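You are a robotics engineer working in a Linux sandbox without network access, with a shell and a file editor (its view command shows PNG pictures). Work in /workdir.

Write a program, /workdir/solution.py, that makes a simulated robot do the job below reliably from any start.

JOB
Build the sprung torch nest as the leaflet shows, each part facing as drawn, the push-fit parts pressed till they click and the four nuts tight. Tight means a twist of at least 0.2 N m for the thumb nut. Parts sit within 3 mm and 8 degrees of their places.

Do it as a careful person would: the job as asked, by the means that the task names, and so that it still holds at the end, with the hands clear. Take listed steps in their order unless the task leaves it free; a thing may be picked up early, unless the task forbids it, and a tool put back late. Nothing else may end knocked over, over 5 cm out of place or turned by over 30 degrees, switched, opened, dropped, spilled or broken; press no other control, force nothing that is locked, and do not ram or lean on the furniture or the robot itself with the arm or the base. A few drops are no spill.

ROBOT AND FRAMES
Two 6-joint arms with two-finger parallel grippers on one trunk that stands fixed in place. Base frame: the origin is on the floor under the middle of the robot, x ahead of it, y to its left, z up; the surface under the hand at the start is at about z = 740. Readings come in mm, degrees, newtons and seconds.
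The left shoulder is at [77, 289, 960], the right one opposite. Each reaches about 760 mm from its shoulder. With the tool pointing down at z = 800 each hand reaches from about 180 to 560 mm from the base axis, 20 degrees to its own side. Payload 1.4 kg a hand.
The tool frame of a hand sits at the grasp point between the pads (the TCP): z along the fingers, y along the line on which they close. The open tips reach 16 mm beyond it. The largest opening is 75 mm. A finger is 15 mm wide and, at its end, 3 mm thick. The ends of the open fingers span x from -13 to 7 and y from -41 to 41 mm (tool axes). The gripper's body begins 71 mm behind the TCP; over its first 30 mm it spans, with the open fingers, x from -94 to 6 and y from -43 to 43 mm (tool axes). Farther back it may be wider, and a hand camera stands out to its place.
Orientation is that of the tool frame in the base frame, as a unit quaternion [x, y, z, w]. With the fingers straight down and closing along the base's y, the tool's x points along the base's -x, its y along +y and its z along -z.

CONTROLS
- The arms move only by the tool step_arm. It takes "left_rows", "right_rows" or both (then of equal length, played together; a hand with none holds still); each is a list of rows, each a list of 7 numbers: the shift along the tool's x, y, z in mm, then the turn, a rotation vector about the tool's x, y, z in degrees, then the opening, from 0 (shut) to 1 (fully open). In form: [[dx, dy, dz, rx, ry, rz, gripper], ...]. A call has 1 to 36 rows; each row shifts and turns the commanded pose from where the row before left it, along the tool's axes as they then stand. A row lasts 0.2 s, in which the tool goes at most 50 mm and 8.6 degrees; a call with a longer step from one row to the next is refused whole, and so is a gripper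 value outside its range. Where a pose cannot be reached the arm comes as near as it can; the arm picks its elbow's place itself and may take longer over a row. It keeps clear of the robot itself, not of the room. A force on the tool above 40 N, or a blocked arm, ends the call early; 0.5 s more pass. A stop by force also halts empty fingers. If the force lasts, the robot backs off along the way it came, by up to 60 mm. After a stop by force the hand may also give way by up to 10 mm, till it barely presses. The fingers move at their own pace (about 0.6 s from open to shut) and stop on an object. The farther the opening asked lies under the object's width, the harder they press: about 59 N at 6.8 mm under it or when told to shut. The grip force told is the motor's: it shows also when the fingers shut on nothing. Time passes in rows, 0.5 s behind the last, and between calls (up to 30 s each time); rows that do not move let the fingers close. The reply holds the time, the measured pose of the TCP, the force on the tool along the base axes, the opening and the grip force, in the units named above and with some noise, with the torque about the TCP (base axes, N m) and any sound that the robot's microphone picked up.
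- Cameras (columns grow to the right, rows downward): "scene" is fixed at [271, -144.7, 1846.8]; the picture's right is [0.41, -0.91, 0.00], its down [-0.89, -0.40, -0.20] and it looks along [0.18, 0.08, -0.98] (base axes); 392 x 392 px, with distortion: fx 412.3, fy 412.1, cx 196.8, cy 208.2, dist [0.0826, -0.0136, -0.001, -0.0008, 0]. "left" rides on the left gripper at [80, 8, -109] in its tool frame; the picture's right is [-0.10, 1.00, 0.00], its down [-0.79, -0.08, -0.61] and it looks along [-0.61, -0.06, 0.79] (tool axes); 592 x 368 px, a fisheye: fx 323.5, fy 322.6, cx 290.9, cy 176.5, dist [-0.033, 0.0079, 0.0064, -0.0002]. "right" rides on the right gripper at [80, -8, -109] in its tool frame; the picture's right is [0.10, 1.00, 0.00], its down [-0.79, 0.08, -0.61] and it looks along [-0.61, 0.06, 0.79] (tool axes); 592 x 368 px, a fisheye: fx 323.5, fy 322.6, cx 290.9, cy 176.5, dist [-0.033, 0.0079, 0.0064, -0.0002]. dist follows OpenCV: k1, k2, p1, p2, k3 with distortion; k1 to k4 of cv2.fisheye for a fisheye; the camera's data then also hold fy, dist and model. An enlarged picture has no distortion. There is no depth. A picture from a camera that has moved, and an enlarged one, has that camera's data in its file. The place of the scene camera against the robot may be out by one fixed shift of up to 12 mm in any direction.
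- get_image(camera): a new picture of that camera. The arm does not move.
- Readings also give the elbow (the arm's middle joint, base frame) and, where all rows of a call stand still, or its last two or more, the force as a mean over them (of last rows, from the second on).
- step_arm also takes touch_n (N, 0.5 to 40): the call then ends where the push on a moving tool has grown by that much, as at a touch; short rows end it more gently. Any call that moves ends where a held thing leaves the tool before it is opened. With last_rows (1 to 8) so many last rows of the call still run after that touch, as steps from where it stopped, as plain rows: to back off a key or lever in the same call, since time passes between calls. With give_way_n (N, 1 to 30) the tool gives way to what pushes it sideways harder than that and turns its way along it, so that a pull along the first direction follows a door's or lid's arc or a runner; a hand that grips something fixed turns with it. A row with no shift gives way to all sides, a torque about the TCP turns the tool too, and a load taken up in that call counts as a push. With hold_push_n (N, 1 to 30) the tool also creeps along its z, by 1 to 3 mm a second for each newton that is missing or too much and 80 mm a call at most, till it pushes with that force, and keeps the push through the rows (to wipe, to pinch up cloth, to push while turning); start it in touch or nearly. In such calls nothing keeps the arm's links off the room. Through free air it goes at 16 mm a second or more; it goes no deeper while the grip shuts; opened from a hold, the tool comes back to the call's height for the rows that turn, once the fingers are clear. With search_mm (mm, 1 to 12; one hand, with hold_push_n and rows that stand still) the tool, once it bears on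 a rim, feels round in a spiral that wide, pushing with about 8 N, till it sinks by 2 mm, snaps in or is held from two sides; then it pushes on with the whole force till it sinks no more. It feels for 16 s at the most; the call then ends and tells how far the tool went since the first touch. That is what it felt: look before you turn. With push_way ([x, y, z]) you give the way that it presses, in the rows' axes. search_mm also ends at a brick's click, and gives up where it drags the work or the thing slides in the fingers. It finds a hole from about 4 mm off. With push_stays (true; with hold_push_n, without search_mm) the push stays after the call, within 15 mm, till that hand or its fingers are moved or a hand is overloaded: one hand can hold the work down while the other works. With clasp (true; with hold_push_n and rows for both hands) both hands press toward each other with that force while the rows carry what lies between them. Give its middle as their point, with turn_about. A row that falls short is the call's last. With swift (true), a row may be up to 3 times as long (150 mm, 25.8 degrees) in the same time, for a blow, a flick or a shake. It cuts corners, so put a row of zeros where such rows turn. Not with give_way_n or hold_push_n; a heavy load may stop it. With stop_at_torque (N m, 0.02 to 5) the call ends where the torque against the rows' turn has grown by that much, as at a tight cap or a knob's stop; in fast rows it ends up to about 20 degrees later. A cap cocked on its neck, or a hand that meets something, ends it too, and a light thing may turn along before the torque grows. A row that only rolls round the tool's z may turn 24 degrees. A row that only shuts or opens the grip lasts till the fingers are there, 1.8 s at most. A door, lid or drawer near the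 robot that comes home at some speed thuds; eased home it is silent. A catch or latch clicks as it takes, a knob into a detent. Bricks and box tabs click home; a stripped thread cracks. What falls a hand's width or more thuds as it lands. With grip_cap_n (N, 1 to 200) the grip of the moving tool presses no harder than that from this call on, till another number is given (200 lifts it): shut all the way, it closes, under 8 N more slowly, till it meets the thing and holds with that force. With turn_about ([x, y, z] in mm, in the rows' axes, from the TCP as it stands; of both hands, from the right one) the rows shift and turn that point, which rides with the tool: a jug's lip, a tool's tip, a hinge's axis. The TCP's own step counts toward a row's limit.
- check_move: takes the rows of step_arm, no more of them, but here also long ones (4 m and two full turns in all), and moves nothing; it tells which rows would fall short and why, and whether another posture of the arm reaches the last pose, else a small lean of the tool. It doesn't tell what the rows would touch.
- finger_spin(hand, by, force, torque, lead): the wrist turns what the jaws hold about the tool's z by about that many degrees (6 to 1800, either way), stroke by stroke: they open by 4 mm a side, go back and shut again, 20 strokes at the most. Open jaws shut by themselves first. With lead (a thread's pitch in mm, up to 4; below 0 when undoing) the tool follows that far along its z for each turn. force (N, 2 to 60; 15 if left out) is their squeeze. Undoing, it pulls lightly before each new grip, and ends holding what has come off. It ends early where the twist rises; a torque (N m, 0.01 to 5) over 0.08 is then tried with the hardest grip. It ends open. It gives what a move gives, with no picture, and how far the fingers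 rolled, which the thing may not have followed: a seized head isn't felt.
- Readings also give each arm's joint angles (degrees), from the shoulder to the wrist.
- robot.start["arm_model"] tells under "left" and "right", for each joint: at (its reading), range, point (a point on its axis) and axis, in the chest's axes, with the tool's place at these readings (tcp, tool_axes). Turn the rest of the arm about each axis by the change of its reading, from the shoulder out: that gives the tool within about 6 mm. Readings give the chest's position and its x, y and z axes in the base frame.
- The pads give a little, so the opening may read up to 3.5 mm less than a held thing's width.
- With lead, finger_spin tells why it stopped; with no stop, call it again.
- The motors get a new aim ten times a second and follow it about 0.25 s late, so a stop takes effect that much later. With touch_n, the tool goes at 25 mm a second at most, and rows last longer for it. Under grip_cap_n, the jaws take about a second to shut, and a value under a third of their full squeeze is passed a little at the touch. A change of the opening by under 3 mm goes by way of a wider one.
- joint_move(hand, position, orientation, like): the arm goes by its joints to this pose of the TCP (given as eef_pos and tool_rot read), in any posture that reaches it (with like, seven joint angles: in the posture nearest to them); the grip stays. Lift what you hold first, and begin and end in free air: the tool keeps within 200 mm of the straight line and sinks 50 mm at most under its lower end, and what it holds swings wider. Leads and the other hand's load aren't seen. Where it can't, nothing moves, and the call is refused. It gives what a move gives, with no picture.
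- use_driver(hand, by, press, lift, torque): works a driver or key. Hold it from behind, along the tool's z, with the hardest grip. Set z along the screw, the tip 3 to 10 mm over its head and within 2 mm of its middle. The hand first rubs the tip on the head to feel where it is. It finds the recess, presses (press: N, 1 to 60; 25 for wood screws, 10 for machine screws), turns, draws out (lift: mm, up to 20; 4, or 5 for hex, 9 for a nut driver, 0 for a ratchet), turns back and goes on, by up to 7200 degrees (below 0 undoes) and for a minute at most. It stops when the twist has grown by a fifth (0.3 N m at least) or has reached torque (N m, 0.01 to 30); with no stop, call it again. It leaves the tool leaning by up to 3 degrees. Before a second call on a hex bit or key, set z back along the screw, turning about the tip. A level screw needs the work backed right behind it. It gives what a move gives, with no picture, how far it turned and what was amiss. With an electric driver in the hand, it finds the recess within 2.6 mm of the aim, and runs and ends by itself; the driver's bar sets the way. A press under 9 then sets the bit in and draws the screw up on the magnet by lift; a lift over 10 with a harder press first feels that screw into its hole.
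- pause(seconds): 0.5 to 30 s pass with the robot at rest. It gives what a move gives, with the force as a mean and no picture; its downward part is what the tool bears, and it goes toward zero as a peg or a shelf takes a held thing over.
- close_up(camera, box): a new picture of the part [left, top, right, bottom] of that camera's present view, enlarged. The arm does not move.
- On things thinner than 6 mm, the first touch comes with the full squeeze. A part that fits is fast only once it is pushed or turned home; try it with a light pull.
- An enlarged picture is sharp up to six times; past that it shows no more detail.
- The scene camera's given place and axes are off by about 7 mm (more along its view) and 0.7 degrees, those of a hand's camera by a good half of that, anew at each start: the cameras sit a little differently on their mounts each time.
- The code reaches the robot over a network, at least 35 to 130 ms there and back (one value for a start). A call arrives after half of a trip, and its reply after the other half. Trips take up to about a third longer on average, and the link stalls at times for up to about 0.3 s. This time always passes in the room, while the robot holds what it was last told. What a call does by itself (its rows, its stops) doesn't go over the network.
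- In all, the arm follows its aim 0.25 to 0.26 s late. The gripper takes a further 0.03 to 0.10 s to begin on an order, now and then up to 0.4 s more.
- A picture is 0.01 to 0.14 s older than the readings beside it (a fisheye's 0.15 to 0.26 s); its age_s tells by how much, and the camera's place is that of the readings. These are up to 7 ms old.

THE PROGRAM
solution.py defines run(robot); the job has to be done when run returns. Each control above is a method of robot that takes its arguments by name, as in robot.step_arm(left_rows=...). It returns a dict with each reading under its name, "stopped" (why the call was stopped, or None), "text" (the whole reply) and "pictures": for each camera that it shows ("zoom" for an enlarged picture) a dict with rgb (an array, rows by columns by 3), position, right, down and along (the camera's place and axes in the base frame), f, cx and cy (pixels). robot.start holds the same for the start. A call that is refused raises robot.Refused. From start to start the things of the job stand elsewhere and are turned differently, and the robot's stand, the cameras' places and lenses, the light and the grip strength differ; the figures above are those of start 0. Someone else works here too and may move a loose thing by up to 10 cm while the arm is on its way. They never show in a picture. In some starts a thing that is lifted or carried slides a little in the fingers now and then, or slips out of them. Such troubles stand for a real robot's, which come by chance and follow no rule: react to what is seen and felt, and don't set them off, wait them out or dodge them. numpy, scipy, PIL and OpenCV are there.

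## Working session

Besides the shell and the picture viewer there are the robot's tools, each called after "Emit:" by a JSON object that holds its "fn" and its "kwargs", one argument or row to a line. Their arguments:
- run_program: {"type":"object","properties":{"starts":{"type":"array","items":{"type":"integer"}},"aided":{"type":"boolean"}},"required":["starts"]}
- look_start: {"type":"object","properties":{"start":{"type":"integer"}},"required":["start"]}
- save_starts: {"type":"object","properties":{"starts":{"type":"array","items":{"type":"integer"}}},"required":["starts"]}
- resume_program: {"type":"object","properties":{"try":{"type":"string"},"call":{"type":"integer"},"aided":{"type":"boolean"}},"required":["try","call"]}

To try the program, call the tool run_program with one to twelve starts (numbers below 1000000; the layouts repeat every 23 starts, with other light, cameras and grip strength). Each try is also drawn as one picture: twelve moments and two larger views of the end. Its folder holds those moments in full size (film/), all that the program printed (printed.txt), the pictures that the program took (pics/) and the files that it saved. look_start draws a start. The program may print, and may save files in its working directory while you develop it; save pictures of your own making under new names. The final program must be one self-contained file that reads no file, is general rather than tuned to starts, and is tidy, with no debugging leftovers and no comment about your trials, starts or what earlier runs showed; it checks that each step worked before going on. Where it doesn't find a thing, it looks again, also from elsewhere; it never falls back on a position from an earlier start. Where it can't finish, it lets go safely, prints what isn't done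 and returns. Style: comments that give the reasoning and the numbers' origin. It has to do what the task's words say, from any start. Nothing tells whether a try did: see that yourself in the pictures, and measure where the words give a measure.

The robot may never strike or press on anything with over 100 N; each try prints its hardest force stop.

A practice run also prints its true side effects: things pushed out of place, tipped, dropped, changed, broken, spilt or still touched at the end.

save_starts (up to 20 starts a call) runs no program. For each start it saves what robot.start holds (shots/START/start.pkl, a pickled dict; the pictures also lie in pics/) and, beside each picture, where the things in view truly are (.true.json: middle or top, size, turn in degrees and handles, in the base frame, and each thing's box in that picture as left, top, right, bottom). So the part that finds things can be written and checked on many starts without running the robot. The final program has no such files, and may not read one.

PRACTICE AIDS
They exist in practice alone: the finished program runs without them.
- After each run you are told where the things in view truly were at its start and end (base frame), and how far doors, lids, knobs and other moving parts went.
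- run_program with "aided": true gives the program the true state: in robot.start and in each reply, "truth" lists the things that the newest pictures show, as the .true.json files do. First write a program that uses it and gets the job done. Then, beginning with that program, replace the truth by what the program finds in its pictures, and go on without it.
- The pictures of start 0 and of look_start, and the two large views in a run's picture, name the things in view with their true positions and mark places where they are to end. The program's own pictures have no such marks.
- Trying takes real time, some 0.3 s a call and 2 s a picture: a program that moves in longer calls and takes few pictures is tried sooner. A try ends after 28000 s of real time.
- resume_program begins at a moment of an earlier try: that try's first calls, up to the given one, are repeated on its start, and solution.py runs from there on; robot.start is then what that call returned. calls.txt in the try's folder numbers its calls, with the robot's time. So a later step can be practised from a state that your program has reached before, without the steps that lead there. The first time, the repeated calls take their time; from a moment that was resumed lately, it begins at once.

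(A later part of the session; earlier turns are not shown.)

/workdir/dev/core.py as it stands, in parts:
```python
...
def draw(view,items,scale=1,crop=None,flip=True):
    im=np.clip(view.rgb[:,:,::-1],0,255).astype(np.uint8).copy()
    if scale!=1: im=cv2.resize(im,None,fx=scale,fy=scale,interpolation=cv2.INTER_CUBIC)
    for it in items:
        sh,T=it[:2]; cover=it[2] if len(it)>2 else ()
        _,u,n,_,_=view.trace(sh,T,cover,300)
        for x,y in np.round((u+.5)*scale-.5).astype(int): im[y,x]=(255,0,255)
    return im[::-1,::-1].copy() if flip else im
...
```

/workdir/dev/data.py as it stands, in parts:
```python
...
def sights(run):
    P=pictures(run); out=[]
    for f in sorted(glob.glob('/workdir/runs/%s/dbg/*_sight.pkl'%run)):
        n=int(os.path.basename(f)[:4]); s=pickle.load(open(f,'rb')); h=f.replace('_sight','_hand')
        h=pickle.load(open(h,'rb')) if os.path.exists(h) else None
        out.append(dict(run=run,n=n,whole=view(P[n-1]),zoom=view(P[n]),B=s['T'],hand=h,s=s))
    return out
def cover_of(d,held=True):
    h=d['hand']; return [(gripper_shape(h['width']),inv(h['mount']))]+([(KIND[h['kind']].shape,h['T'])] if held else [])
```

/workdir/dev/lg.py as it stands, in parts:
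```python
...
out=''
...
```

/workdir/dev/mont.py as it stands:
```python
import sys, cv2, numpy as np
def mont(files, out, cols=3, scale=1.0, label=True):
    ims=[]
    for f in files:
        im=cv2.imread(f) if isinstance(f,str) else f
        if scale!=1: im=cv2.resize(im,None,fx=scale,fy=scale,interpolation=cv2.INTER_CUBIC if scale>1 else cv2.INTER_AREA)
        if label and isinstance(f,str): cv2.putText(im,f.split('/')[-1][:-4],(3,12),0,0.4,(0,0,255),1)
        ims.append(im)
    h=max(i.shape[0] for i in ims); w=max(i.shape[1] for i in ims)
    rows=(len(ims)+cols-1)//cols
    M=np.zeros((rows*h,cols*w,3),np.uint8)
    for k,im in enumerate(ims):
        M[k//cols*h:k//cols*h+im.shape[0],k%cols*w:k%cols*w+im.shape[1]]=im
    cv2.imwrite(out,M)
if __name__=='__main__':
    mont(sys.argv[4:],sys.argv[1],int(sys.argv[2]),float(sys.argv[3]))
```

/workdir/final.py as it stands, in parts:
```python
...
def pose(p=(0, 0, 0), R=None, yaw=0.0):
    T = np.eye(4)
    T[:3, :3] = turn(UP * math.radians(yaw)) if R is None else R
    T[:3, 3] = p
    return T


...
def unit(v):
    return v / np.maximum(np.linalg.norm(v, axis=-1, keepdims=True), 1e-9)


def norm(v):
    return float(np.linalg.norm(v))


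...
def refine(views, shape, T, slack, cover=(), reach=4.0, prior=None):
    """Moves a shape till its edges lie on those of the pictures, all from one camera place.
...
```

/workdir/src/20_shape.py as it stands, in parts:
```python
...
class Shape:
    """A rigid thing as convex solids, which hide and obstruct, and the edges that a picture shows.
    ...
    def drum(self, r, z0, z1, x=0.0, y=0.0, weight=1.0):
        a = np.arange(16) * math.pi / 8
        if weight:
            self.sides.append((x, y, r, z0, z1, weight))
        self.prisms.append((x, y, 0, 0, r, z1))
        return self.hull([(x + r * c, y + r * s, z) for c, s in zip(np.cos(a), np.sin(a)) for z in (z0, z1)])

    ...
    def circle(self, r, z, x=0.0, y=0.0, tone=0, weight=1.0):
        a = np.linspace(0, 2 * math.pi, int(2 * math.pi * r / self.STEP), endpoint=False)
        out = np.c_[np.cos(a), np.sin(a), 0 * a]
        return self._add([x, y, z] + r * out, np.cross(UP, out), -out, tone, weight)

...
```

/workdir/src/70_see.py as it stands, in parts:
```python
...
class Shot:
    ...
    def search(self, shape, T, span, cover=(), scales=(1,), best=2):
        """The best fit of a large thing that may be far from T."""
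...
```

View /workdir/v/n.png

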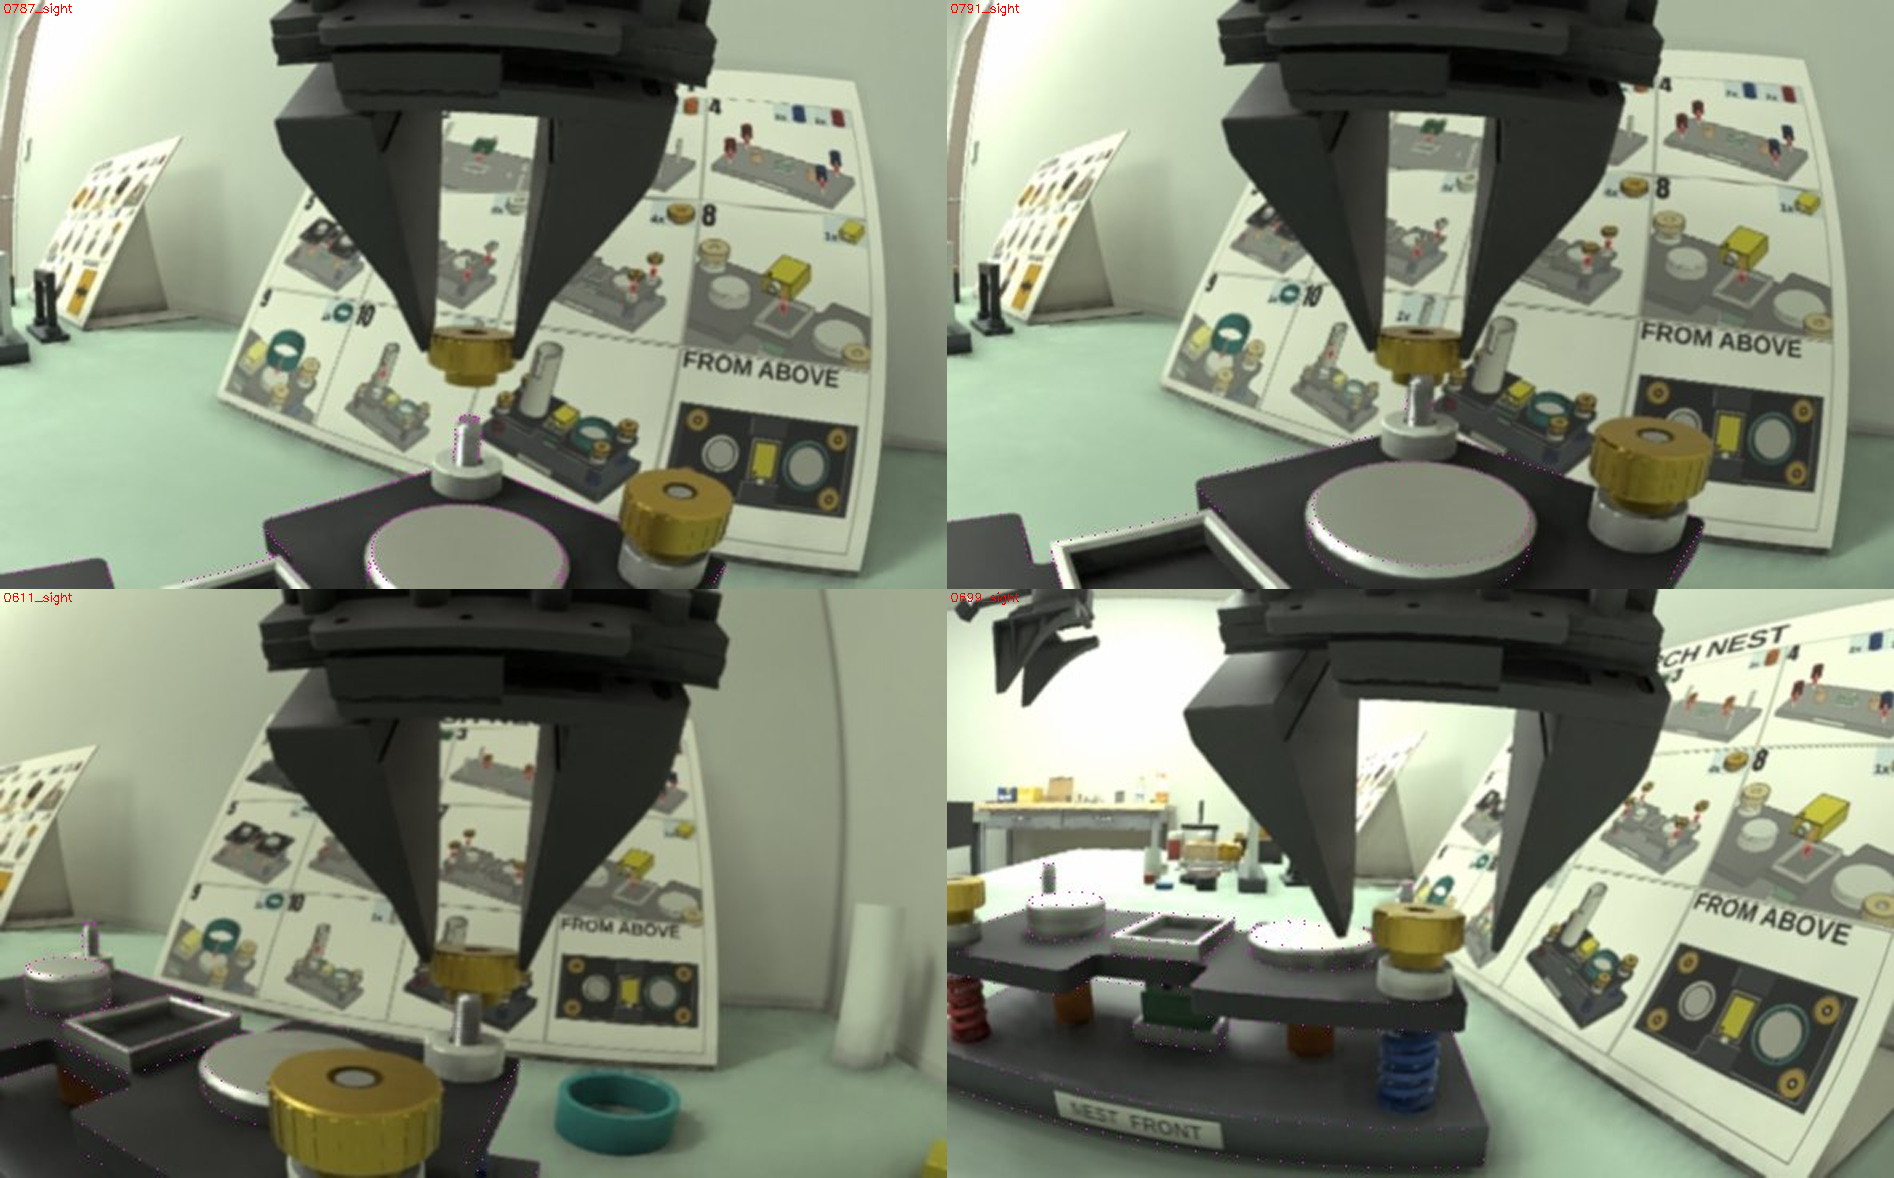

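```bash
cd /workdir; cat dev/data.py; sed -n 1,58p src/30_view.py; cat dev/dims.py | head -60
```

```text
from core import *
import json
def pictures(run):
    d='/workdir/runs/%s/'%run
    calls=[l.split() for l in open(d+'texts.txt') if l.startswith('#')]
    ns=[int(c[0][1:]) for c in calls if c[1] in('get_image','close_up')]
    fs=[f for f in sorted(glob.glob(d+'pics/*.png'),key=lambda f:int(os.path.basename(f).split('_')[0])) if not os.path.basename(f).startswith('000')]
    assert len(ns)==len(fs),(len(ns),len(fs))
    return dict(zip(ns,fs))
def view(f):
    p=json.load(open(f[:-4]+'.json')); p['rgb']=cv2.imread(f)[:,:,::-1]; return View(p)
KIND={k.name:k for k in LEAFLET}
def sights(run):
    P=pictures(run); out=[]
    for f in sorted(glob.glob('/workdir/runs/%s/dbg/*_sight.pkl'%run)):
        n=int(os.path.basename(f)[:4]); s=pickle.load(open(f,'rb')); h=f.replace('_sight','_hand')
        h=pickle.load(open(h,'rb')) if os.path.exists(h) else None
        out.append(dict(run=run,n=n,whole=view(P[n-1]),zoom=view(P[n]),B=s['T'],hand=h,s=s))
    return out
def cover_of(d,held=True):
    h=d['hand']; return [(gripper_shape(h['width']),inv(h['mount']))]+([(KIND[h['kind']].shape,h['T'])] if held else [])
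# ---------------------------------------------------------------- pictures and pose fitting

class View:
    """One picture with its lens. Points are in the camera's frame: x right, y down, z along."""
    BARE = 323.5                    # focal length of a hand camera's own picture, from the task

    def __init__(self, pic):
        self.focal = np.array([pic["f"], pic.get("fy", pic["f"])])
        self.centre = np.array([pic["cx"], pic["cy"]])
        self.model, self.dist = pic.get("model"), pic.get("dist")
        self.given = pose(pic["position"], Rotation.from_matrix(np.c_[pic["right"], pic["down"], pic["along"]]).as_matrix())
        self.rgb = cv2.GaussianBlur(pic["rgb"].astype(np.float32), (0, 0), 0.7)
        self.size = np.array(self.rgb.shape[1::-1])
        # Brightness and two colour differences. Colour counts for more, as shadows leave it alone.
        mix = np.array([[0.3, 0.5, 0.2], [1.2, -1.2, 0], [0, -1.2, 1.2]], np.float32)
        self.tint = cv2.transform(self.rgb, mix)

    def pixel(self, Y):
        if self.model == "fisheye":
            r = np.maximum(np.hypot(Y[..., 0], Y[..., 1]), 1e-9)
            a = np.arctan2(r, Y[..., 2])
            xy = Y[..., :2] * (a * np.polyval([*self.dist[::-1], 1], a * a) / r)[..., None]
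        else:
            xy = Y[..., :2] / np.maximum(Y[..., 2:], 1e-3)
            if self.dist is not None:
                k1, k2, p1, p2, k3 = self.dist
                x, y, r2 = xy[..., 0], xy[..., 1], (xy ** 2).sum(-1)
                s = np.polyval([k3, k2, k1, 1], np.minimum(r2, 2))
                xy = np.stack([x * s + 2 * p1 * x * y + p2 * (r2 + 2 * x * x),
                               y * s + p1 * (r2 + 2 * y * y) + 2 * p2 * x * y], -1)
        return xy * self.focal + self.centre

    def ray(self, u):
        """Unit rays of pixels: the lens law undone by iteration."""
        want = (np.asarray(u, float) - self.centre) / self.focal
        xy = want.copy()
        for _ in range(8):
            if self.model == "fisheye":
                a = np.linalg.norm(xy, axis=-1, keepdims=True)
                Y = np.concatenate([xy * np.sinc(a / math.pi), np.cos(a)], -1)
            else:
                Y = np.concatenate([xy, np.ones_like(xy[..., :1])], -1)
            xy = xy + want - (self.pixel(Y) - self.centre) / self.focal
        return unit(Y)

    def inside(self, u, margin=2):
        return ((u >= margin) & (u <= self.size - 1 - margin)).all(-1)

    @staticmethod
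    def sample(image, u):
        flat = u.reshape(-1, 2).astype(np.float32)
        rows = np.vstack([flat, np.zeros((-len(flat) % 512, 2), np.float32)]).reshape(-1, 512, 2)
        out = cv2.remap(image, rows, None, cv2.INTER_LINEAR, borderMode=cv2.BORDER_REPLICATE)
        return out.reshape(-1, *image.shape[2:])[:len(flat)].reshape(*u.shape[:-1], *image.shape[2:])

    def silhouette(self, shape, T, grow=0):
        """The pixels that a shape at pose T covers, made wider by grow pixels."""
        mask = np.zeros(self.rgb.shape[:2], np.uint8)
from core import *
def dimfit(make,D,free,obs,iters=4,far=1.2,slack=(30,30,30,8,8,8),sig=2.0):
    """obs: list of [views,T,cover,(slack,prior)]; joint least squares for the dimensions"""
    D={k:v+(np.random.rand()*.02 if k in free else 0) for k,v in D.items()}; D0=dict(D)
    for it in range(iters):
        sh=make(D); alts=[make({**D,k:D[k]+1e-5}) for k in free]
        H=np.eye(len(free))/sig**2; g=np.array([(D0[k]-D[k])/sig**2 for k in free]); shares=[]
        for o in obs:
            sl,pr=(o[3],o[4]) if len(o)>3 else (slack,None)
            f=refine(o[0],sh,o[1],sl,o[2],2.0,pr); o[1]=T=f.T; shares.append(f.share); AA=[];rr=[];ww=[]
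            for v in o[0]:
                P,u,n,tone,w=v.trace(sh,T,o[2]); 
                dP=[v.trace(a,T,o[2])[0] for a in alts]
                if any(len(x)!=len(P) for x in dP) or len(P)<8: continue
                zoom=v.focal[0]/323.5; span=max(2,far*zoom); steps=np.arange(-span-.5,span+.6,.25); G=v.contrast(u,n,tone,steps)
                peak=(G[:,1:-1]>=G[:,:-2])&(G[:,1:-1]>G[:,2:]); vote=np.sqrt(G[:,1:-1])*peak*np.exp(-.7*(steps[1:-1]/span)**2); k=vote.argmax(1)+1
                s=steps[k]; seen=np.clip((G[np.arange(len(k)),k]-1.5)/4,0,1)*(vote.max(1)>0); sg=.25+.09*zoom
                Y=apply(T,P); pull=np.stack([((v.pixel(Y+.01*T[:3,a])-u)*n).sum(1)/.01 for a in range(3)],1)
                AA.append(np.c_[pull,np.cross(P,pull),np.stack([((x-P)*pull).sum(1)/1e-5 for x in dP],1)]/sg); rr.append(s/sg); ww.append(w*seen/(1+(s/sg/2.5)**2)**2*min(1,100/w.sum()))
            if not AA: continue
            A=np.vstack(AA); r=np.concatenate(rr); w=np.concatenate(ww); N=A.T@(A*w[:,None]); b=A.T@(w*r)
            hold=np.diag(1/np.r_[sl[:3],np.radians(sl[3:])]**2); N[:6,:6]+=hold
            if pr is not None: b[:6]-=hold@six(inv(pr)@T)
            K=np.linalg.solve(N[:6,:6],N[:6,6:]); H+=N[6:,6:]-N[6:,:6]@K; g+=b[6:]-K.T@b[:6]
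        x=np.linalg.solve(H,g)
        for k,dx in zip(free,x): D[k]+=dx
    sd=np.sqrt(np.diag(np.linalg.inv(H)))
    print('share %.2f'%np.mean(shares),' '.join('%s=%.2f(%.2f)'%(k,D[k],e) for k,e in zip(free,sd)))
    return D
```

```bash
cd /workdir; cat > dev/nb.py <<'E'
from data import *
for run in ('039_start0','039_start1','039_start2'):
  for d in sights(run):
    h=d['hand']
    if not h or h['kind']!='thumb nut': continue
    B=d['B']; N=h['T']; rel=inv(B)@N; post=min(POSTS,key=lambda p:norm(rel[:2,3]-p))
    ray=unit(inv(B)[:3,:3]@N[:3,3]); e=unit(ray*[1,1,0])
    cov=cover_of(d); Tb=B@pose((*post,RESTING))
    fb=refine([d['zoom']],BUSH.shape,Tb,[8,8,8,.5,.5,.1],cov+[(Shape().drum(4,16,30),Tb),(PLATE.shape,B@pose((0,0,RESTING)))],2.5)
    fn=max((refine([d['zoom']],NUT.shape,pose(N[:3,3]*s,N[:3,:3]),[20,20,20,2,2,.1],cover_of(d,False),2) for s in (.96,1,1.04,1.08)),key=lambda f:f.share)
    db=(inv(B)@fb.T)[:3,3]-(*post,RESTING); dn=(inv(B)@fn.T)[:3,3]-rel[:3,3]; off=rel[:3,3]-(*post,POST_TOP)
    print(run[4:],d['n'],post,'dip %.0f'%math.degrees(math.asin(-ray[2])),'off along %.1f z %.1f'%(off@e,off[2]),'| bush %.2f along %.1f z %.1f'%(fb.share,db@e,db[2]),'| nut %.2f along %.1f z %.1f'%(fn.share,dn@e,dn[2]),'| in tool',(h['mount']@N@[0,0,10,1])[:3])
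E
cd dev; python3 nb.py
```

```text
start0 442 (-86.0, -34.0) dip 57 off along 2.6 z 9.3 | bush 0.70 along -3.0 z 5.0 | nut 0.96 along -0.3 z 0.3 | in tool [ 0.51  0.31 10.85]
start0 446 (-86.0, -34.0) dip 59 off along -0.9 z -5.6 | bush 1.00 along 0.8 z -1.0 | nut 0.93 along 0.1 z 0.2 | in tool [ 0.69  0.25 10.83]
start0 571 (86.0, -34.0) dip 26 off along -1.1 z 7.2 | bush 0.59 along -2.3 z 1.3 | nut 0.88 along -0.1 z 0.0 | in tool [ 2.31  0.24 15.03]
start0 575 (86.0, -34.0) dip 27 off along -1.8 z -6.3 | bush 0.94 along 0.6 z -0.0 | nut 0.89 along 0.2 z 0.0 | in tool [ 2.47  0.28 14.91]
start0 787 (86.0, 34.0) dip 16 off along -2.0 z 12.1 | bush 0.87 along -4.0 z 2.6 | nut 0.83 along -4.4 z 0.8 | in tool [ 4.07  0.15 15.18]
start0 791 (86.0, 34.0) dip 15 off along 5.0 z -4.0 | bush 0.65 along -2.3 z 0.7 | nut 0.92 along -0.6 z 0.2 | in tool [ 4.06  0.13 15.21]
start0 866 (86.0, 34.0) dip 17 off along -5.5 z 2.1 | bush 0.69 along -2.1 z 0.8 | nut 0.89 along -4.1 z 0.8 | in tool [ 2.22  0.05 13.89]
start0 870 (86.0, 34.0) dip 15 off along -1.0 z 1.2 | bush 0.72 along -1.5 z 0.4 | nut 0.85 along -4.4 z 0.7 | in tool [ 2.41  0.04 13.64]
start0 874 (86.0, 34.0) dip 12 off along 4.7 z -3.4 | bush 0.66 along -2.7 z 1.0 | nut 0.86 along -3.1 z 0.4 | in tool [ 2.4   0.08 13.65]
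start0 878 (86.0, 34.0) dip 12 off along 4.2 z -3.0 | bush 0.67 along -6.2 z 1.9 | nut 0.86 along -0.2 z 0.0 | in tool [ 4.59 -0.4  10.53]
start0 882 (86.0, 34.0) dip 14 off along 2.4 z 4.3 | bush 0.93 along 1.1 z -0.5 | nut 0.89 along 0.2 z -0.0 | in tool [ 5.12 -0.27  9.9 ]
start0 886 (86.0, 34.0) dip 15 off along 2.1 z -3.2 | bush 0.63 along -3.4 z 1.1 | nut 0.86 along 0.6 z -0.1 | in tool [ 5.02 -0.48  9.85]
start0 889 (86.0, 34.0) dip 15 off along 2.1 z -3.3 | bush 0.65 along -2.4 z 0.6 | nut 0.87 along 0.5 z -0.1 | in tool [ 5.01 -0.45  9.86]
start0 893 (86.0, 34.0) dip 15 off along 2.0 z -11.7 | bush 0.70 along -3.0 z 0.6 | nut 0.87 along 5.9 z -1.3 | in tool [ 6.81 -0.46  6.7 ]
start1 335 (-86.0, -34.0) dip 37 off along -2.5 z 9.4 | bush 0.69 along -4.2 z 4.3 | nut 0.93 along 0.2 z -0.1 | in tool [ 2.29  0.17 13.36]
start1 339 (-86.0, -34.0) dip 37 off along -1.7 z -5.9 | bush 0.90 along 0.9 z -0.5 | nut 0.95 along 0.2 z -0.1 | in tool [ 2.37  0.17 13.32]
start1 474 (86.0, -34.0) dip 43 off along 1.6 z 10.1 | bush 0.82 along -3.1 z 4.4 | nut 0.93 along -0.3 z 0.2 | in tool [ 1.39  0.23 13.21]
start1 478 (86.0, -34.0) dip 44 off along -0.8 z -6.8 | bush 1.00 along 1.1 z -1.3 | nut 0.94 along 0.0 z 0.2 | in tool [ 1.57  0.19 13.16]
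start1 607 (86.0, 34.0) dip 14 off along 0.9 z 9.1 | bush 0.96 along -3.9 z 1.3 | nut 0.91 along -0.1 z 0.0 | in tool [ 6.27 -0.07 15.48]
start1 611 (86.0, 34.0) dip 14 off along 5.0 z -4.1 | bush 0.62 along -2.3 z 0.7 | nut 0.95 along -0.0 z -0.0 | in tool [ 6.23 -0.27 15.53]
start1 676 (86.0, 34.0) dip 36 off along -2.6 z 12.2 | bush 0.74 along -4.8 z 3.7 | nut 0.95 along -0.5 z 0.3 | in tool [ 2.1   0.23 13.52]
start1 679 (86.0, 34.0) dip 36 off along -1.2 z 5.7 | bush 0.70 along -1.8 z 1.4 | nut 0.95 along -0.2 z 0.1 | in tool [ 2.23  0.18 13.43]
start1 683 (86.0, 34.0) dip 36 off along 2.6 z 0.9 | bush 0.74 along -1.4 z 1.1 | nut 0.92 along -0.4 z 0.3 | in tool [ 2.2   0.23 13.43]
start1 687 (86.0, 34.0) dip 36 off along 3.1 z 0.2 | bush 0.70 along -1.8 z 1.4 | nut 0.91 along -1.3 z 0.8 | in tool [ 1.64  0.28 14.43]
start1 691 (86.0, 34.0) dip 35 off along 3.6 z 0.1 | bush 0.69 along -1.4 z 1.0 | nut 0.91 along -1.4 z 0.9 | in tool [ 1.49  0.3  14.65]
start1 695 (86.0, 34.0) dip 36 off along -3.8 z 2.4 | bush 0.82 along -0.0 z 0.0 | nut 0.96 along -0.5 z 0.3 | in tool [ 2.2   0.22 13.38]
start1 699 (86.0, 34.0) dip 34 off along 5.1 z 1.0 | bush 0.78 along -4.6 z 3.3 | nut 0.95 along -0.4 z 0.2 | in tool [ 2.22  0.2  13.43]
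start1 703 (86.0, 34.0) dip 35 off along -0.2 z -6.7 | bush 0.54 along -2.1 z 1.4 | nut 0.90 along -1.7 z 1.0 | in tool [ 1.48  0.32 14.64]
start2 365 (-86.0, -34.0) dip 34 off along -1.0 z 8.2 | bush 0.69 along -4.0 z 3.4 | nut 0.86 along -0.2 z 0.1 | in tool [ 3.68  0.29 14.93]
start2 369 (-86.0, -34.0) dip 34 off along -0.1 z -7.3 | bush 0.91 along 1.9 z -1.0 | nut 0.89 along -0.1 z 0.2 | in tool [ 3.85  0.31 14.91]
start2 515 (86.0, -34.0) dip 37 off along 0.5 z 10.5 | bush 0.64 along -3.9 z 4.3 | nut 0.88 along -0.2 z 0.1 | in tool [ 4.05  0.32 14.42]
start2 519 (86.0, -34.0) dip 38 off along -1.9 z -5.9 | bush 0.92 along 1.0 z -0.6 | nut 0.92 along 0.2 z -0.1 | in tool [ 4.18  0.29 14.34]
```

```bash
cd /workdir; cat > dev/nb2.py <<'E'
from data import *
S={}
for run,ns in (('039_start0',(575,791,882)),('039_start1',(611,339,607))):
  for d in sights(run):
    if d['n'] in ns:
        h=d['hand']; B=d['B']; N=h['T']; rel=inv(B)@N; post=min(POSTS,key=lambda p:norm(rel[:2,3]-p)); Tb=B@pose((*post,RESTING))
        P=Shape().drum(4,16,28).circle(2.96,POST_TOP-RESTING)
        im=draw(d['zoom'],[(NUT.shape.circle(8,0),N),(BUSH.shape,Tb),(P,Tb)],2)
        cv2.imwrite('/workdir/v/z_%d.png'%d['n'],im[150:1150,150:1050])
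E
cd dev; python3 nb2.py; cd ../v; python3 ../dev/mont.py n.png 2 1 z_575.png z_791.png z_611.png z_339.png
```

```text
(no output)
```

View /workdir/v/n.png

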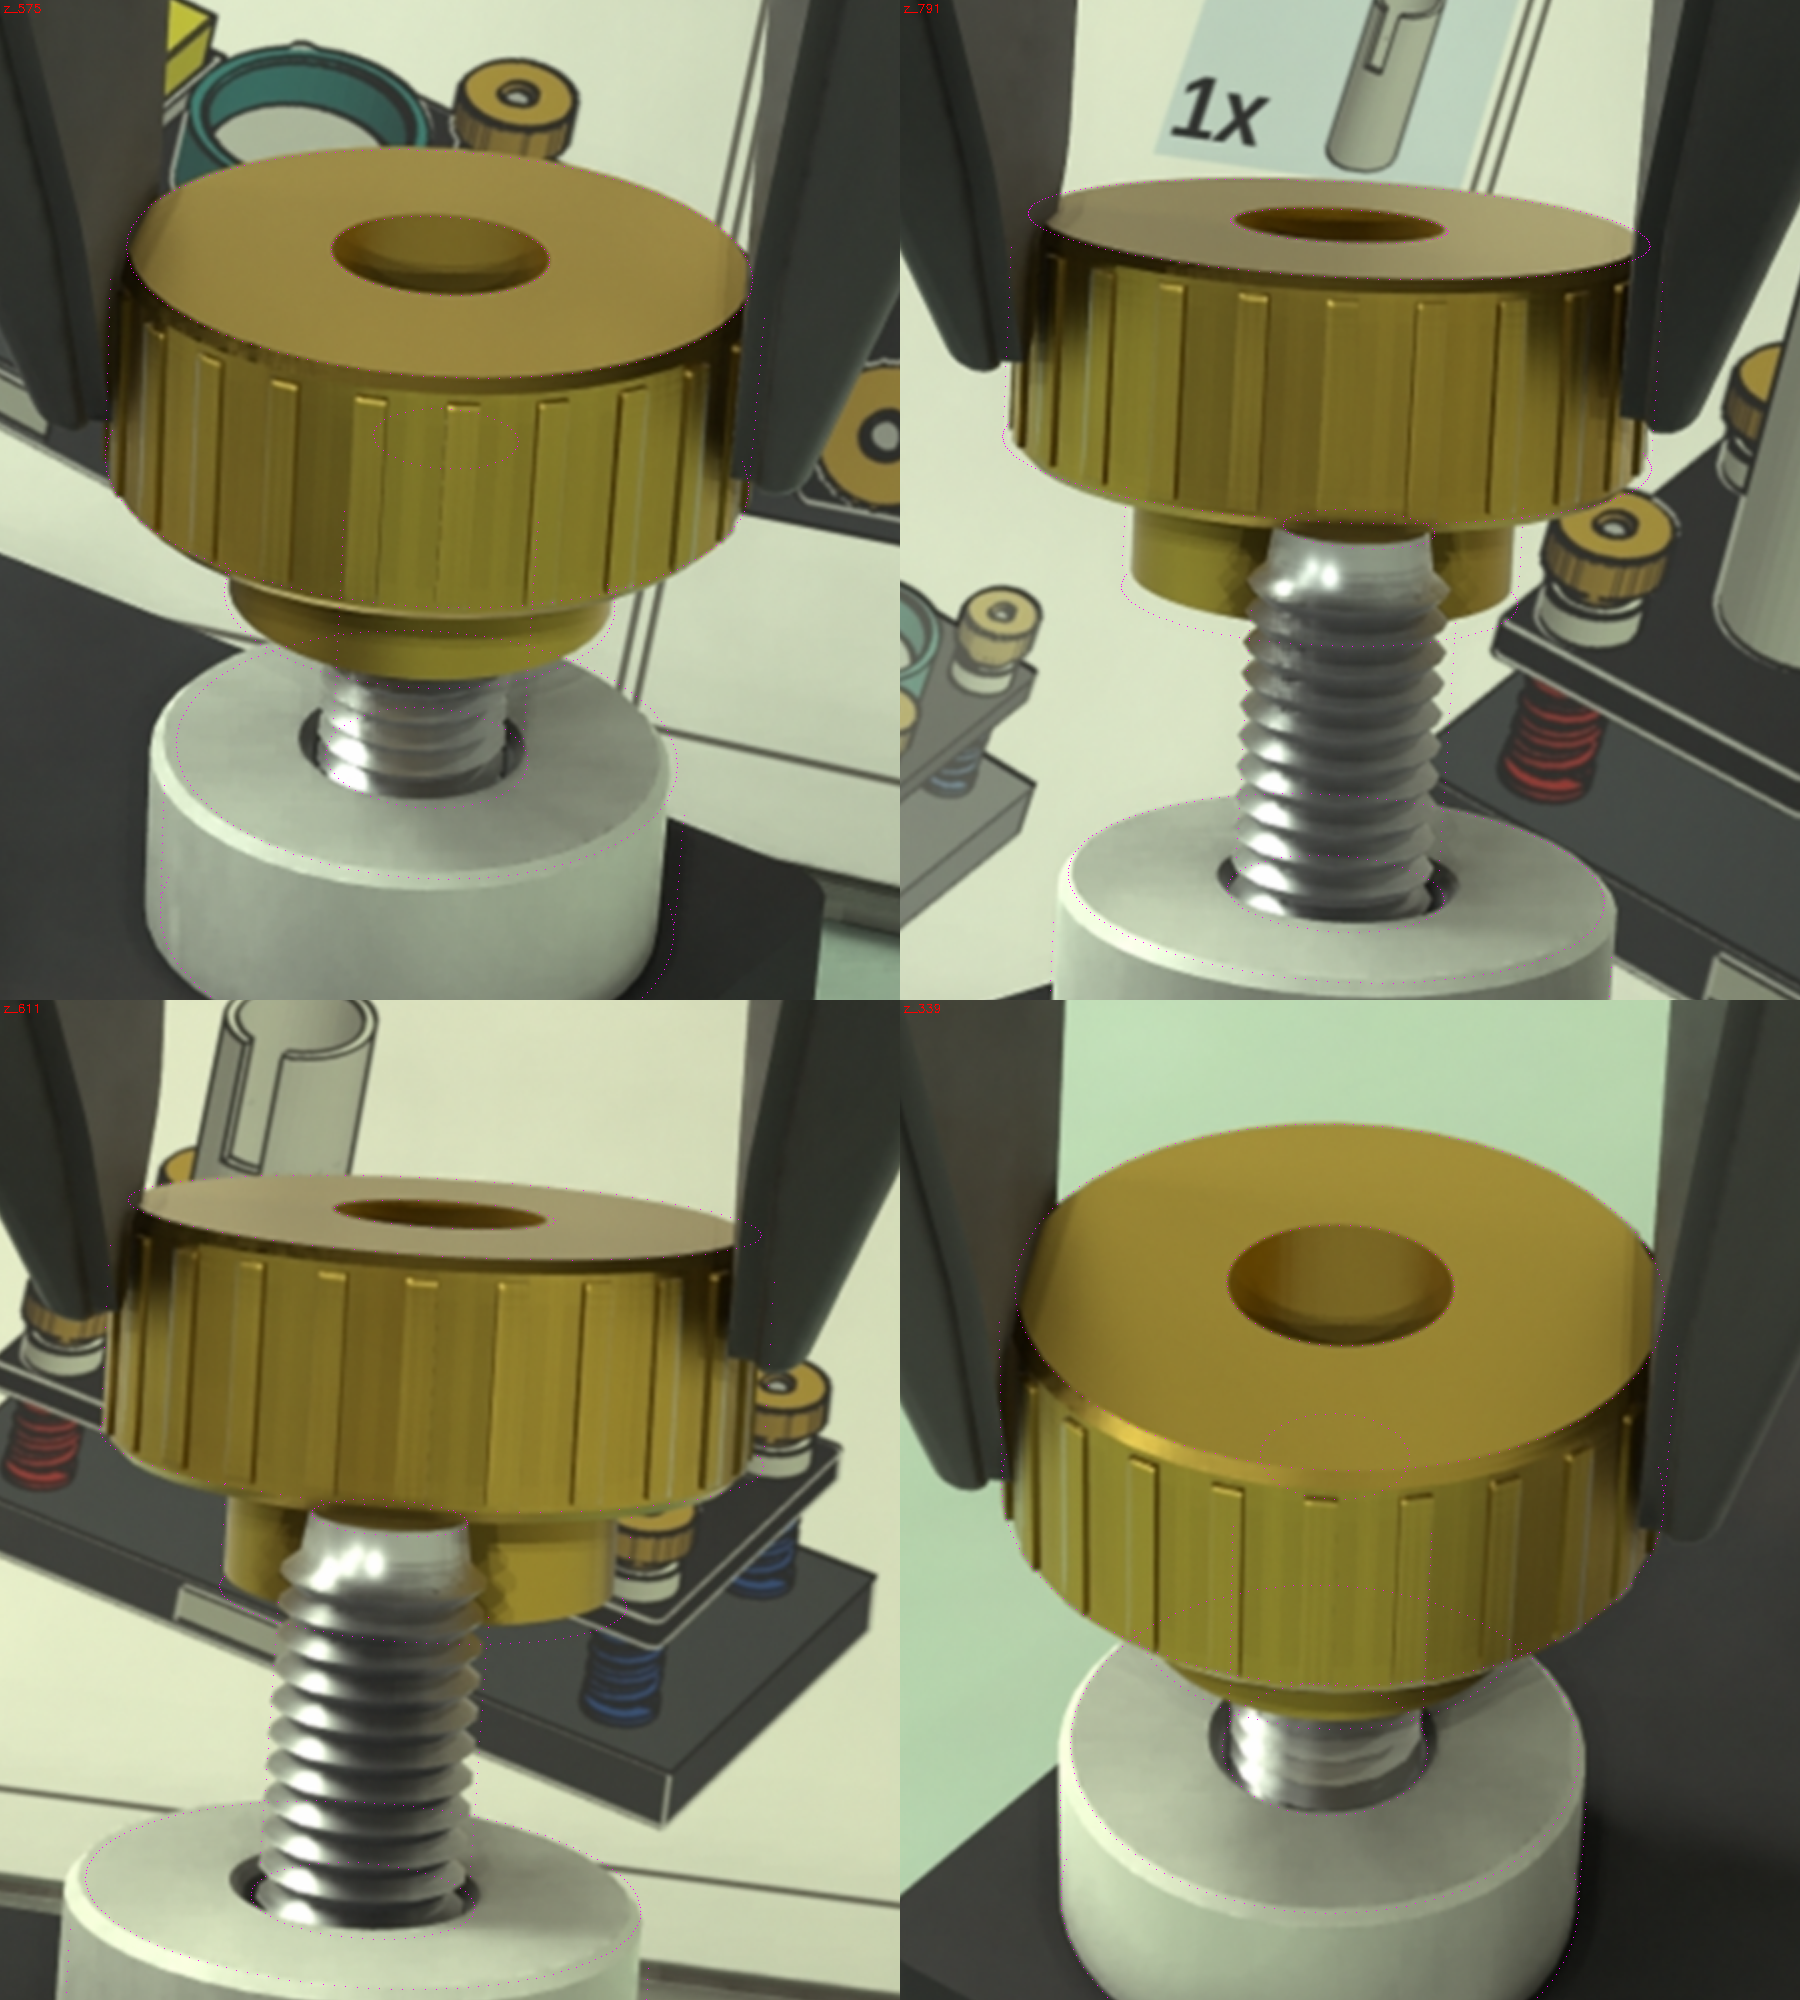

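```bash
cd /workdir; python3 - <<'E'
import re,numpy as np,math
for s in (0,1,2,3,4,11):
    for l in open(f'runs/039_start{s}/out.txt'):
        if 'examine plate' in l or 'SEATED plate' in l:
            x=[float(v) for v in re.findall(r'-?\d+\.\d*',l.split('[')[2])]
            P=np.array([(-86,-34),(86,-34),(86,34),(-86,34)]); a=math.radians(x[5]); d=np.array(x[:2])+a*np.c_[-P[:,1],P[:,0]]
            print(s,l.strip()[22:],np.linalg.norm(d,axis=1).round(1))
        if re.search('leg guide bush|  down.*|SEATED guide',l) and 'leg guide bush' in l: print('    ',l.strip()[20:140])
        if 'SEATED guide' in l: print('        ',l.strip()[20:100])
E
python3 dev/lg.py 039_start11 | cut -c1-500 | tail -32 | head -22; python3 dev/lg.py 039_start3 | cut -c1-400 | grep -v Trouble;  python3 dev/lg.py 039_start4 | cut -c1-400 | grep -v Trouble
```

```text
0 SEATED plate [ 1.1 -0.4 -1.2 -0.3  0.3 -0.2] [] [1.  1.2 1.4 1.2]
0 amine plate 0.8 [ 1.8  0.2 -0.1  0.  -0.  -0.4] [1.8 1.6 2.1 2.2]
     leg guide bush right last (356,-44) h40 t10 q[42 39 87 41  1  0] (473,-126) h24 t10 q[24 45 65 58  1 -3]
     leg guide bush right last (432,-0) h40 t10 q[40 57 54 56  1 -2] (472,-126) h25 t10 q[24 45 65 58  1 -3]
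           SEATED guide bush [-1.2  2.3  3.4  0.4 -0.4 -0.1] []
     leg guide bush right last (473,-126) h24 t10 q[24 45 64 59  1 -3] (472,-126) h24 t10 q[24 45 64 58  1 -3]
           SEATED guide bush [-0.6  0.3 -2.6  0.3  0.2  0.1] []
     leg guide bush right last (751,-377) h-20 t53 q[-3 82 20 24 14  8] (629,-174) h14 t53 q[13 46 80 -2 -1 -3]
     leg guide bush right last (759,-387) h-10 t53 q[-6 85 14 25  4  0] (629,-174) h14 t53 q[13 46 80 -2 -1 -3]
            SEATED guide bush [ 0.3  0.6  3.4  0.1 -0.6  0.3] []
      leg guide bush right last (633,-173) h4 t35 q[14 55 50 38  6  6] (633,-174) h14 t35 q[13 55 51 36  0 -3]
            SEATED guide bush [ 0.  -0.  -4.9 -0.2  0.5 -0.3] []
      leg guide bush right last (508,153) h60 t45 q[ 44  68  43  23 -10 -14] (649,-108) h14 t45 q[19 57 54 22  4  1]
            SEATED guide bush [ 0.1 -0.6 -5.3  0.4  0.2 -0.1] []
      leg guide bush right last (319,-295) h-80 t30 q[ 11  18 126  35  30  89] (488,-63) h34 t30 q[29 39 79 30 -2 -7]
            SEATED guide bush [ 2.5  0.5 -1.7  0.1 -0.4  0.2] []
1 SEATED plate [-2.3 -1.  -1.   0.3  0.  -0.1] [] [2.5 2.6 2.5 2.4]
1 amine plate 0.65 [ 0.5 -0.4 -0.2 -0.2  0.1  0.6] [1.6 1.  0.5 1.3]
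     leg guide bush right last (445,-106) h30 t25 q[26 39 91 28 -2 -3] (507,-28) h30 t25 q[31 52 54 51  1  2]
           SEATED guide bush [ 0.2 -0.1 -1.7  0.1 -0.   0.2] []
     leg guide bush right last (390,-169) h20 t18 q[ 21  31 104  30   0   2] (507,-198) h10 t18 q[13 44 68 53  1  4]
           SEATED guide bush [ 0.5 -1.2 -1.  -0.  -0.7 -0. ] []
     leg guide bush right last (444,-320) h-0 t25 q[ -3  32 104  22  -1  -2] (573,-199) h10 t25 q[11 53 53 52  1  3]
           SEATED guide bush [-0.5 -1.2 -1.9 -0.  -0.3  0.1] []
     leg guide bush right last (395,-346) h-20 t35 q[ -5  22 126   0   9  14] (573,-29) h30 t35 q[27 58 46 44 -1 -1]
           SEATED guide bush [-0.9 -0.5 -2.   0.  -0.   0. ] []
2 SEATED plate [ 1.1 -3.2 -1.8  0.1 -0.2 -1.1] [] [1.6 4.9 5.2 2.3]
2 amine plate 0.49 [ 0.2  0.9  0.3 -0.4  0.1  0.5] [0.5 1.7 1.7 0.2]
     leg guide bush left last (413,-88) h-50 t30 q[-48  50  70  26  -1   5] (550,28) h-30 t30 q[-30  53  52  41  -2   4]
           SEATED guide bush [-3.6 -1.6 -4.1  0.3  0.3 -0.2] []
     leg guide bush left last (551,28) h-41 t30 q[-29  54  50  42   4  14] (551,27) h-31 t30 q[-30  54  51  41  -2   5]
           SEATED guide bush [ 0.7 -2.3 -3.3 -0.2  0.3 -0.1] []
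     leg guide bush right last (496,-221) h10 t25 q[11 40 89 24  0  2] (550,-149) h19 t25 q[17 48 61 43 -1  0]
           SEATED guide bush [ 0.7 -0.7  2.7 -0.  -0.4 -0. ] []
     leg guide bush right last (550,-149) h20 t25 q[17 48 60 45 -1  0] (550,-149) h20 t25 q[17 48 61 43 -1  0]
           SEATED guide bush [-1.2  1.3 -0.4  0.5  0.2 -0.2] []
     leg guide bush right last (506,-276) h-0 t35 q[  4  36 100   7   2   5] (616,-150) h20 t35 q[15 55 51 37 -3 -2]
            SEATED guide bush [-0.4  1.9 -3.9 -0.2  0.2  0.3] []
      leg guide bush left last (360,-39) h-50 t40 q[-49  34 106  -4  -1   4] (616,28) h-30 t40 q[-26  61  42  33   1   7]
            SEATED guide bush [-1.9 -0.7 -5.1 -0.1  0.4 -0.2] []
3 SEATED plate [-0.1  0.6 -1.2 -0.2 -0.2 -0.1] [] [0.8 0.5 0.5 0.8]
3 amine plate 0.71 [-0.9  0.5  0.   0.   0.   0.4] [0.7 1.3 1.6 1.1]
4 SEATED plate [-0.8  0.2 -0.2  0.1 -0.   0.3] [] [0.7 0.9 1.2 1. ]
4 amine plate 0.62 [-0.7  0.6  0.2  0.1  0.2  0.6] [0.5 1.5 1.8 1.1]
11 SEATED plate [ 0.8 -0.5 -1.6 -0.3  0.1 -0.4] [] [0.6 1.2 1.5 1. ]
11 amine plate 0.69 [ 1.2 -0.7  0.1 -0.1 -0.  -0.5] [0.9 1.7 2.1 1.5]
     leg guide bush left last (409,-70) h-40 t25 q[-46  51  68  36  -1  -6] (521,38) h-27 t25 q[-29  51  55  48   1  -2]
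            SEATED guide bush [-0.7 -0.2 -3.2 -0.  -0.2 -0.2] []
      leg guide bush right last (603,-201) h10 t30 q[10 58 56 36 -1  0] (498,-136) h23 t30 q[20 35 85 29 -3 -3]
            SEATED guide bush [-0.7 -1.  -3.2 -0.2  0.3  0.1] []
      leg guide bush right last (587,-271) h-10 t30 q[ 4 53 65 32  5 12] (565,-144) h13 t30 q[17 48 63 39  1  4]
            SEATED guide bush [-0.9 -1.7 -2.9 -0.3 -0.1 -0.1] []
      leg guide bush right last (410,-253) h-30 t40 q[ 16  25 123   2  26  38] (586,24) h33 t40 q[31 62 40 37 -2 -2]
            SEATED guide bush [-0.9  0.1 -3.3  0.1 -0.2 -0.1] []
22 37s limit switch left last (523,122) h-20 t35 (543,-48) h-37 t35 | L0.80
25 58s limit switch left last (537,122) h-100 t35 (542,-51) h-7 t35 | L0.73 h0.68/2.8 s0.50/2.2 (-0.3,2.5,c13.5,0°) peck (1.1,2.2,c-0.2,1°) rests -0.0 peck heard: snap (0.1,1.3,c-5.8,1°)♪snap SEATED E0.72/z0.3
49 109s stop buffer right last (424,53) h40 t30 (551,-3) h33 t30 | L0.98 (-0.7,2.1,c14.3,1°) peck heard: snap (-0.3,-0.0,c-11.5,1°)♪snap SEATED E0.98/z0.6
69 149s stop buffer right last (314,-15) h50 t25 (539,-105) h23 t25 | L0.97 (-1.4,-1.9,c13.0,1°) peck heard: snap (0.2,0.3,c-12.1,0°)♪snap SEATED E0.94/z0.1
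86 180s red spring right last (434,-209) h10 t35 (521,35) h33 t35 | L0.87 (0.5,-1.3,c9.7,1°) peck (-1.4,-0.2,c-19.7,3°) down0.0 SEATED E0.69/z-0.2
104 215s red spring right last (537,-229) h10 t40 (587,27) h23 t40 | L0.88 (-1.6,0.8,c9.2,0°) peck (-2.4,-0.8,c-18.0,2°) down-0.2 SEATED E0.70/z0.3
122 250s blue spring left last (402,225) h30 t40 (500,-127) h-47 t40 | L0.19
Trouble with the blue spring: the blue spring is not where it was seen nest 0.83 [ 3.4 -1.1 -1.5 -0.2 -0.5  0. ]
148 298s stock 18
174 345s stock 19
174 345s blue spring left last (588,305) h60 t45 (498,-130) h-47 t45 | L0.87 (-0.2,-1.7,c6.4,1°) peck (-1.0,-1.7,c-18.0,2°) down-0.0 SEATED E0.66/z0.2
193 385s blue spring left last (392,312) h60 t50 (566,-136) h-57 t50 | L0.86 (-1.0,-0.8,c10.0,0°) peck (-0.5,-1.3,c-20.2,1°) down-0.8 SEATED E0.53/z-2.4
211 423s plate left last (658,226) h-3 t40 (541,-53) h-7 t40 | L0.71 h0.42/4.9 (3.1,-5.5,c11.1,1°) peck s0.24/1.5
Trouble with the plate: the nest is not where it was h0.73/3.4 put down [ 2.1 -2.2 -0.4 -0.2 -0.1 -0.3] nest 0.8 [ 0.7 -2.3 -1.5 -0.2 -0.4  0. ]
256 511s stock 19
256 511s plate left last (343,55) h-30 t40 (539,-53) h-7 t40 | L0.74 h0.44/2.5 s0.81/5.6 (5.0,-5.0,c14.6,1°) h0.43/0.7 (2.0,0.8,c11.3,1°) peck (1.3,4.7,c1.0,1°) rests 1.6 peck (0.5,3.6,c-0.1,2°) rests -0.0 peck (-0.5,2.7,c-2.2,3°) harder (-0.7,2.4,c-4.4,4°) rests -5.4 h0.38/1.6 (1.7,-2.8,c2.8,2°) h0.38/0.1 (0.2,-0.5,c3.4,1°) peck h0.56/7.3 (-0.0,10.3,c0.1,0°) (0.4,1.6,c3.0,1°) peck (-0.8,-1.3,c-17.1,2°) (-0.5,-0.7,c-28.9,0°) worst 1.1 (0.2,-0.1,c-28.7,0°) worst 0.3 SEATED E0.69/z0.1
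316 626s guide bush left last (409,-70) h-40 t25 (521,38) h-27 t25 | L0.93 (1.0,-1.7,c13.8,1°) peck (-0.5,-1.4,c-15.8,3°) down5.7 P7:-1.0 P11:-2.1 P14:-3.2 SEATED E0.82/z0.2
337 660s guide bush right last (603,-201) h10 t30 (498,-136) h23 t30 | L0.91 (3.7,1.9,c14.5,1°) peck (0.2,0.5,c-15.4,2°) down5.4 P7:4.2 P11:2.5 P14:-3.2 SEATED E0.92/z-0.2
361 706s guide bush right last (587,-271) h-10 t30 (565,-144) h13 t30 | L0.92 (1.9,-0.8,c13.2,1°) peck (-0.3,0.1,c-18.2,2°) down0.1 P7:-1.2 P11:-2.0 P14:-2.9 SEATED E0.90/z-0.2
382 743s guide bush right last (410,-253) h-30 t40 (586,24) h33 t40 | L0.92 (1.1,-0.8,c15.6,1°) peck (-0.0,-0.1,c-18.8,2°) down0.3 P7:-1.2 P11:-2.1 P14:-3.3 SEATED E0.79/z-0.1
Trouble with the thumb nut: no hand can bring the thumb nut to its place
Trouble with the thumb nut: no hand can bring the thumb nut to its place

21 36s stock 18
47 95s stock 19
47 95s limit switch right last (282,-43) h50 t25 (569,-151) h15 t25 | L0.76
49 100s limit switch right last (285,-31) h88 t0 (573,-152) h-95 t-0 | L0.94 (1.3,-1.8,c10.5,1°) peck heard: snap (0.7,0.2,c-6.3,1°)♪snap SEATED E0.92/z0.9
67 137s stop buffer right last (618,-2) h20 t40 (572,-100) h25 t40 | L0.99 (-1.4,1.3,c9.4,0°) peck heard: snap (-0.3,0.1,c-11.6,1°)♪snap SEATED E0.97/z0.3
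84 172s stop buffer right last (482,209) h50 t50 (562,-198) h-25 t50 | L0.99 h0.90/1.5 (-0.4,-2.1,c8.3,2°) peck heard: snap (-1.4,-2.0,c-11.8,4°)♪snap SEATED E0.98/z0.5
101 205s red spring right last (358,33) h50 t25 (543,-63) h25 t25 | L0.90 (-0.0,-1.4,c12.7,0°) peck (-0.6,-0.7,c-18.6,2°) down-0.7 SEATED E0.74/z-0.1
119 240s red spring right last (440,136) h50 t35 (609,-70) h25 t35 | L0.89 (-0.9,-2.0,c8.5,1°) peck (-1.4,-1.9,c-18.0,1°) down-0.4 SEATED E0.71/z0.2
137 275s blue spring right last (457,-26) h40 t25 (529,-234) h5 t25 | L0.89 (2.4,-2.6,c10.3,0°) peck (-1.3,-1.3,c-14.4,3°) down-0.1 SEATED E0.76/z0.0
155 309s blue spring right last (516,72) h40 t35 (595,-239) h5 t35 | L0.88 (0.2,-2.1,c7.9,0°) peck (-1.2,-0.9,c-18.1,2°) down-0.8 SEATED E0.71/z0.6
173 344s plate left [375. 100.] (650,141) h3 t40 (372,106) h-60 t40 | L0.75 put down [-2.5  4.  -0.4  0.6  0.6 -0.1]
188 379s plate right last (373,99) h120 t25 (570,-150) h-5 t25 | L0.79 h0.55/1.5 (-1.0,-2.7,c7.9,1°) peck (0.3,-1.7,c-18.7,1°) (-0.7,-0.3,c-27.9,0°) worst 0.9 SEATED E0.71/z0.0
Traceback (most recent call last):

22 38s stock 19
22 38s limit switch right last (440,-130) h20 t30 (562,-65) h23 t30 | L0.75
24 57s limit switch right [ 425. -175.] (450,-127) h57 t10 (425,-175) h-50 t10 | L0.86 put down [-2.3 -4.6  0.5 -0.8  0.2 -0.2]
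34 80s limit switch right last (416,-179) h40 t30 (562,-63) h-7 t30 | L0.80 (2.6,-0.8,c11.7,1°) peck heard: snap (0.1,0.4,c-6.5,0°)♪snap SEATED E0.62/z0.2
51 113s stop buffer right last (388,12) h40 t35 (569,-14) h33 t35 | L0.96 (-2.8,-0.4,c11.8,1°) peck heard: snap (-0.3,-0.1,c-11.4,1°)♪snap SEATED E0.96/z0.5
68 146s stop buffer left last (369,168) h30 t45 (554,-110) h-37 t45 | L0.99 (-1.4,0.8,c14.4,1°) peck (0.5,0.4,c-0.6,1°) harder heard: snap (-0.2,0.0,c-11.7,1°)♪snap SEATED E0.97/z0.4
91 191s red spring left last (568,106) h-20 t30 (540,29) h-27 t30 | L0.80 (-3.2,-1.1,c11.5,1°) peck (-0.4,0.6,c-18.4,2°) down-0.1 SEATED E0.71/z0.3
111 228s red spring left last (399,-28) h-40 t40 (606,21) h-27 t40 | L0.86 (-1.8,1.3,c11.4,1°) peck (-1.7,1.7,c-17.8,2°) down-0.0 SEATED E0.70/z-0.0
129 263s blue spring right last (333,-62) h40 t25 (520,-145) h13 t25 | L0.86 (-1.8,3.0,c12.1,0°) peck (-1.4,-1.0,c-15.3,3°) down0.8 SEATED E0.83/z1.5
148 301s blue spring right last (488,100) h40 t35 (585,-155) h13 t35 | L0.84 (-2.4,-0.9,c13.7,0°) peck (-1.3,-1.7,c-17.8,2°) down0.1 SEATED E0.70/z0.1
166 336s plate left [300.  75.] (619,238) h3 t30 (299,80) h-80 t30 | L0.70 put down [-1.9  5.9  0.1  0.9  0.7  0.3]
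180 368s plate right last (298,76) h100 t30 (563,-63) h-7 t30 | L0.77 h0.47/0.8 (2.0,-2.3,c12.0,0°) peck (0.3,-1.9,c-18.1,1°) (0.2,0.3,c-25.4,1°) worst 1.1 SEATED E0.62/z0.2
Traceback (most recent call last):
```

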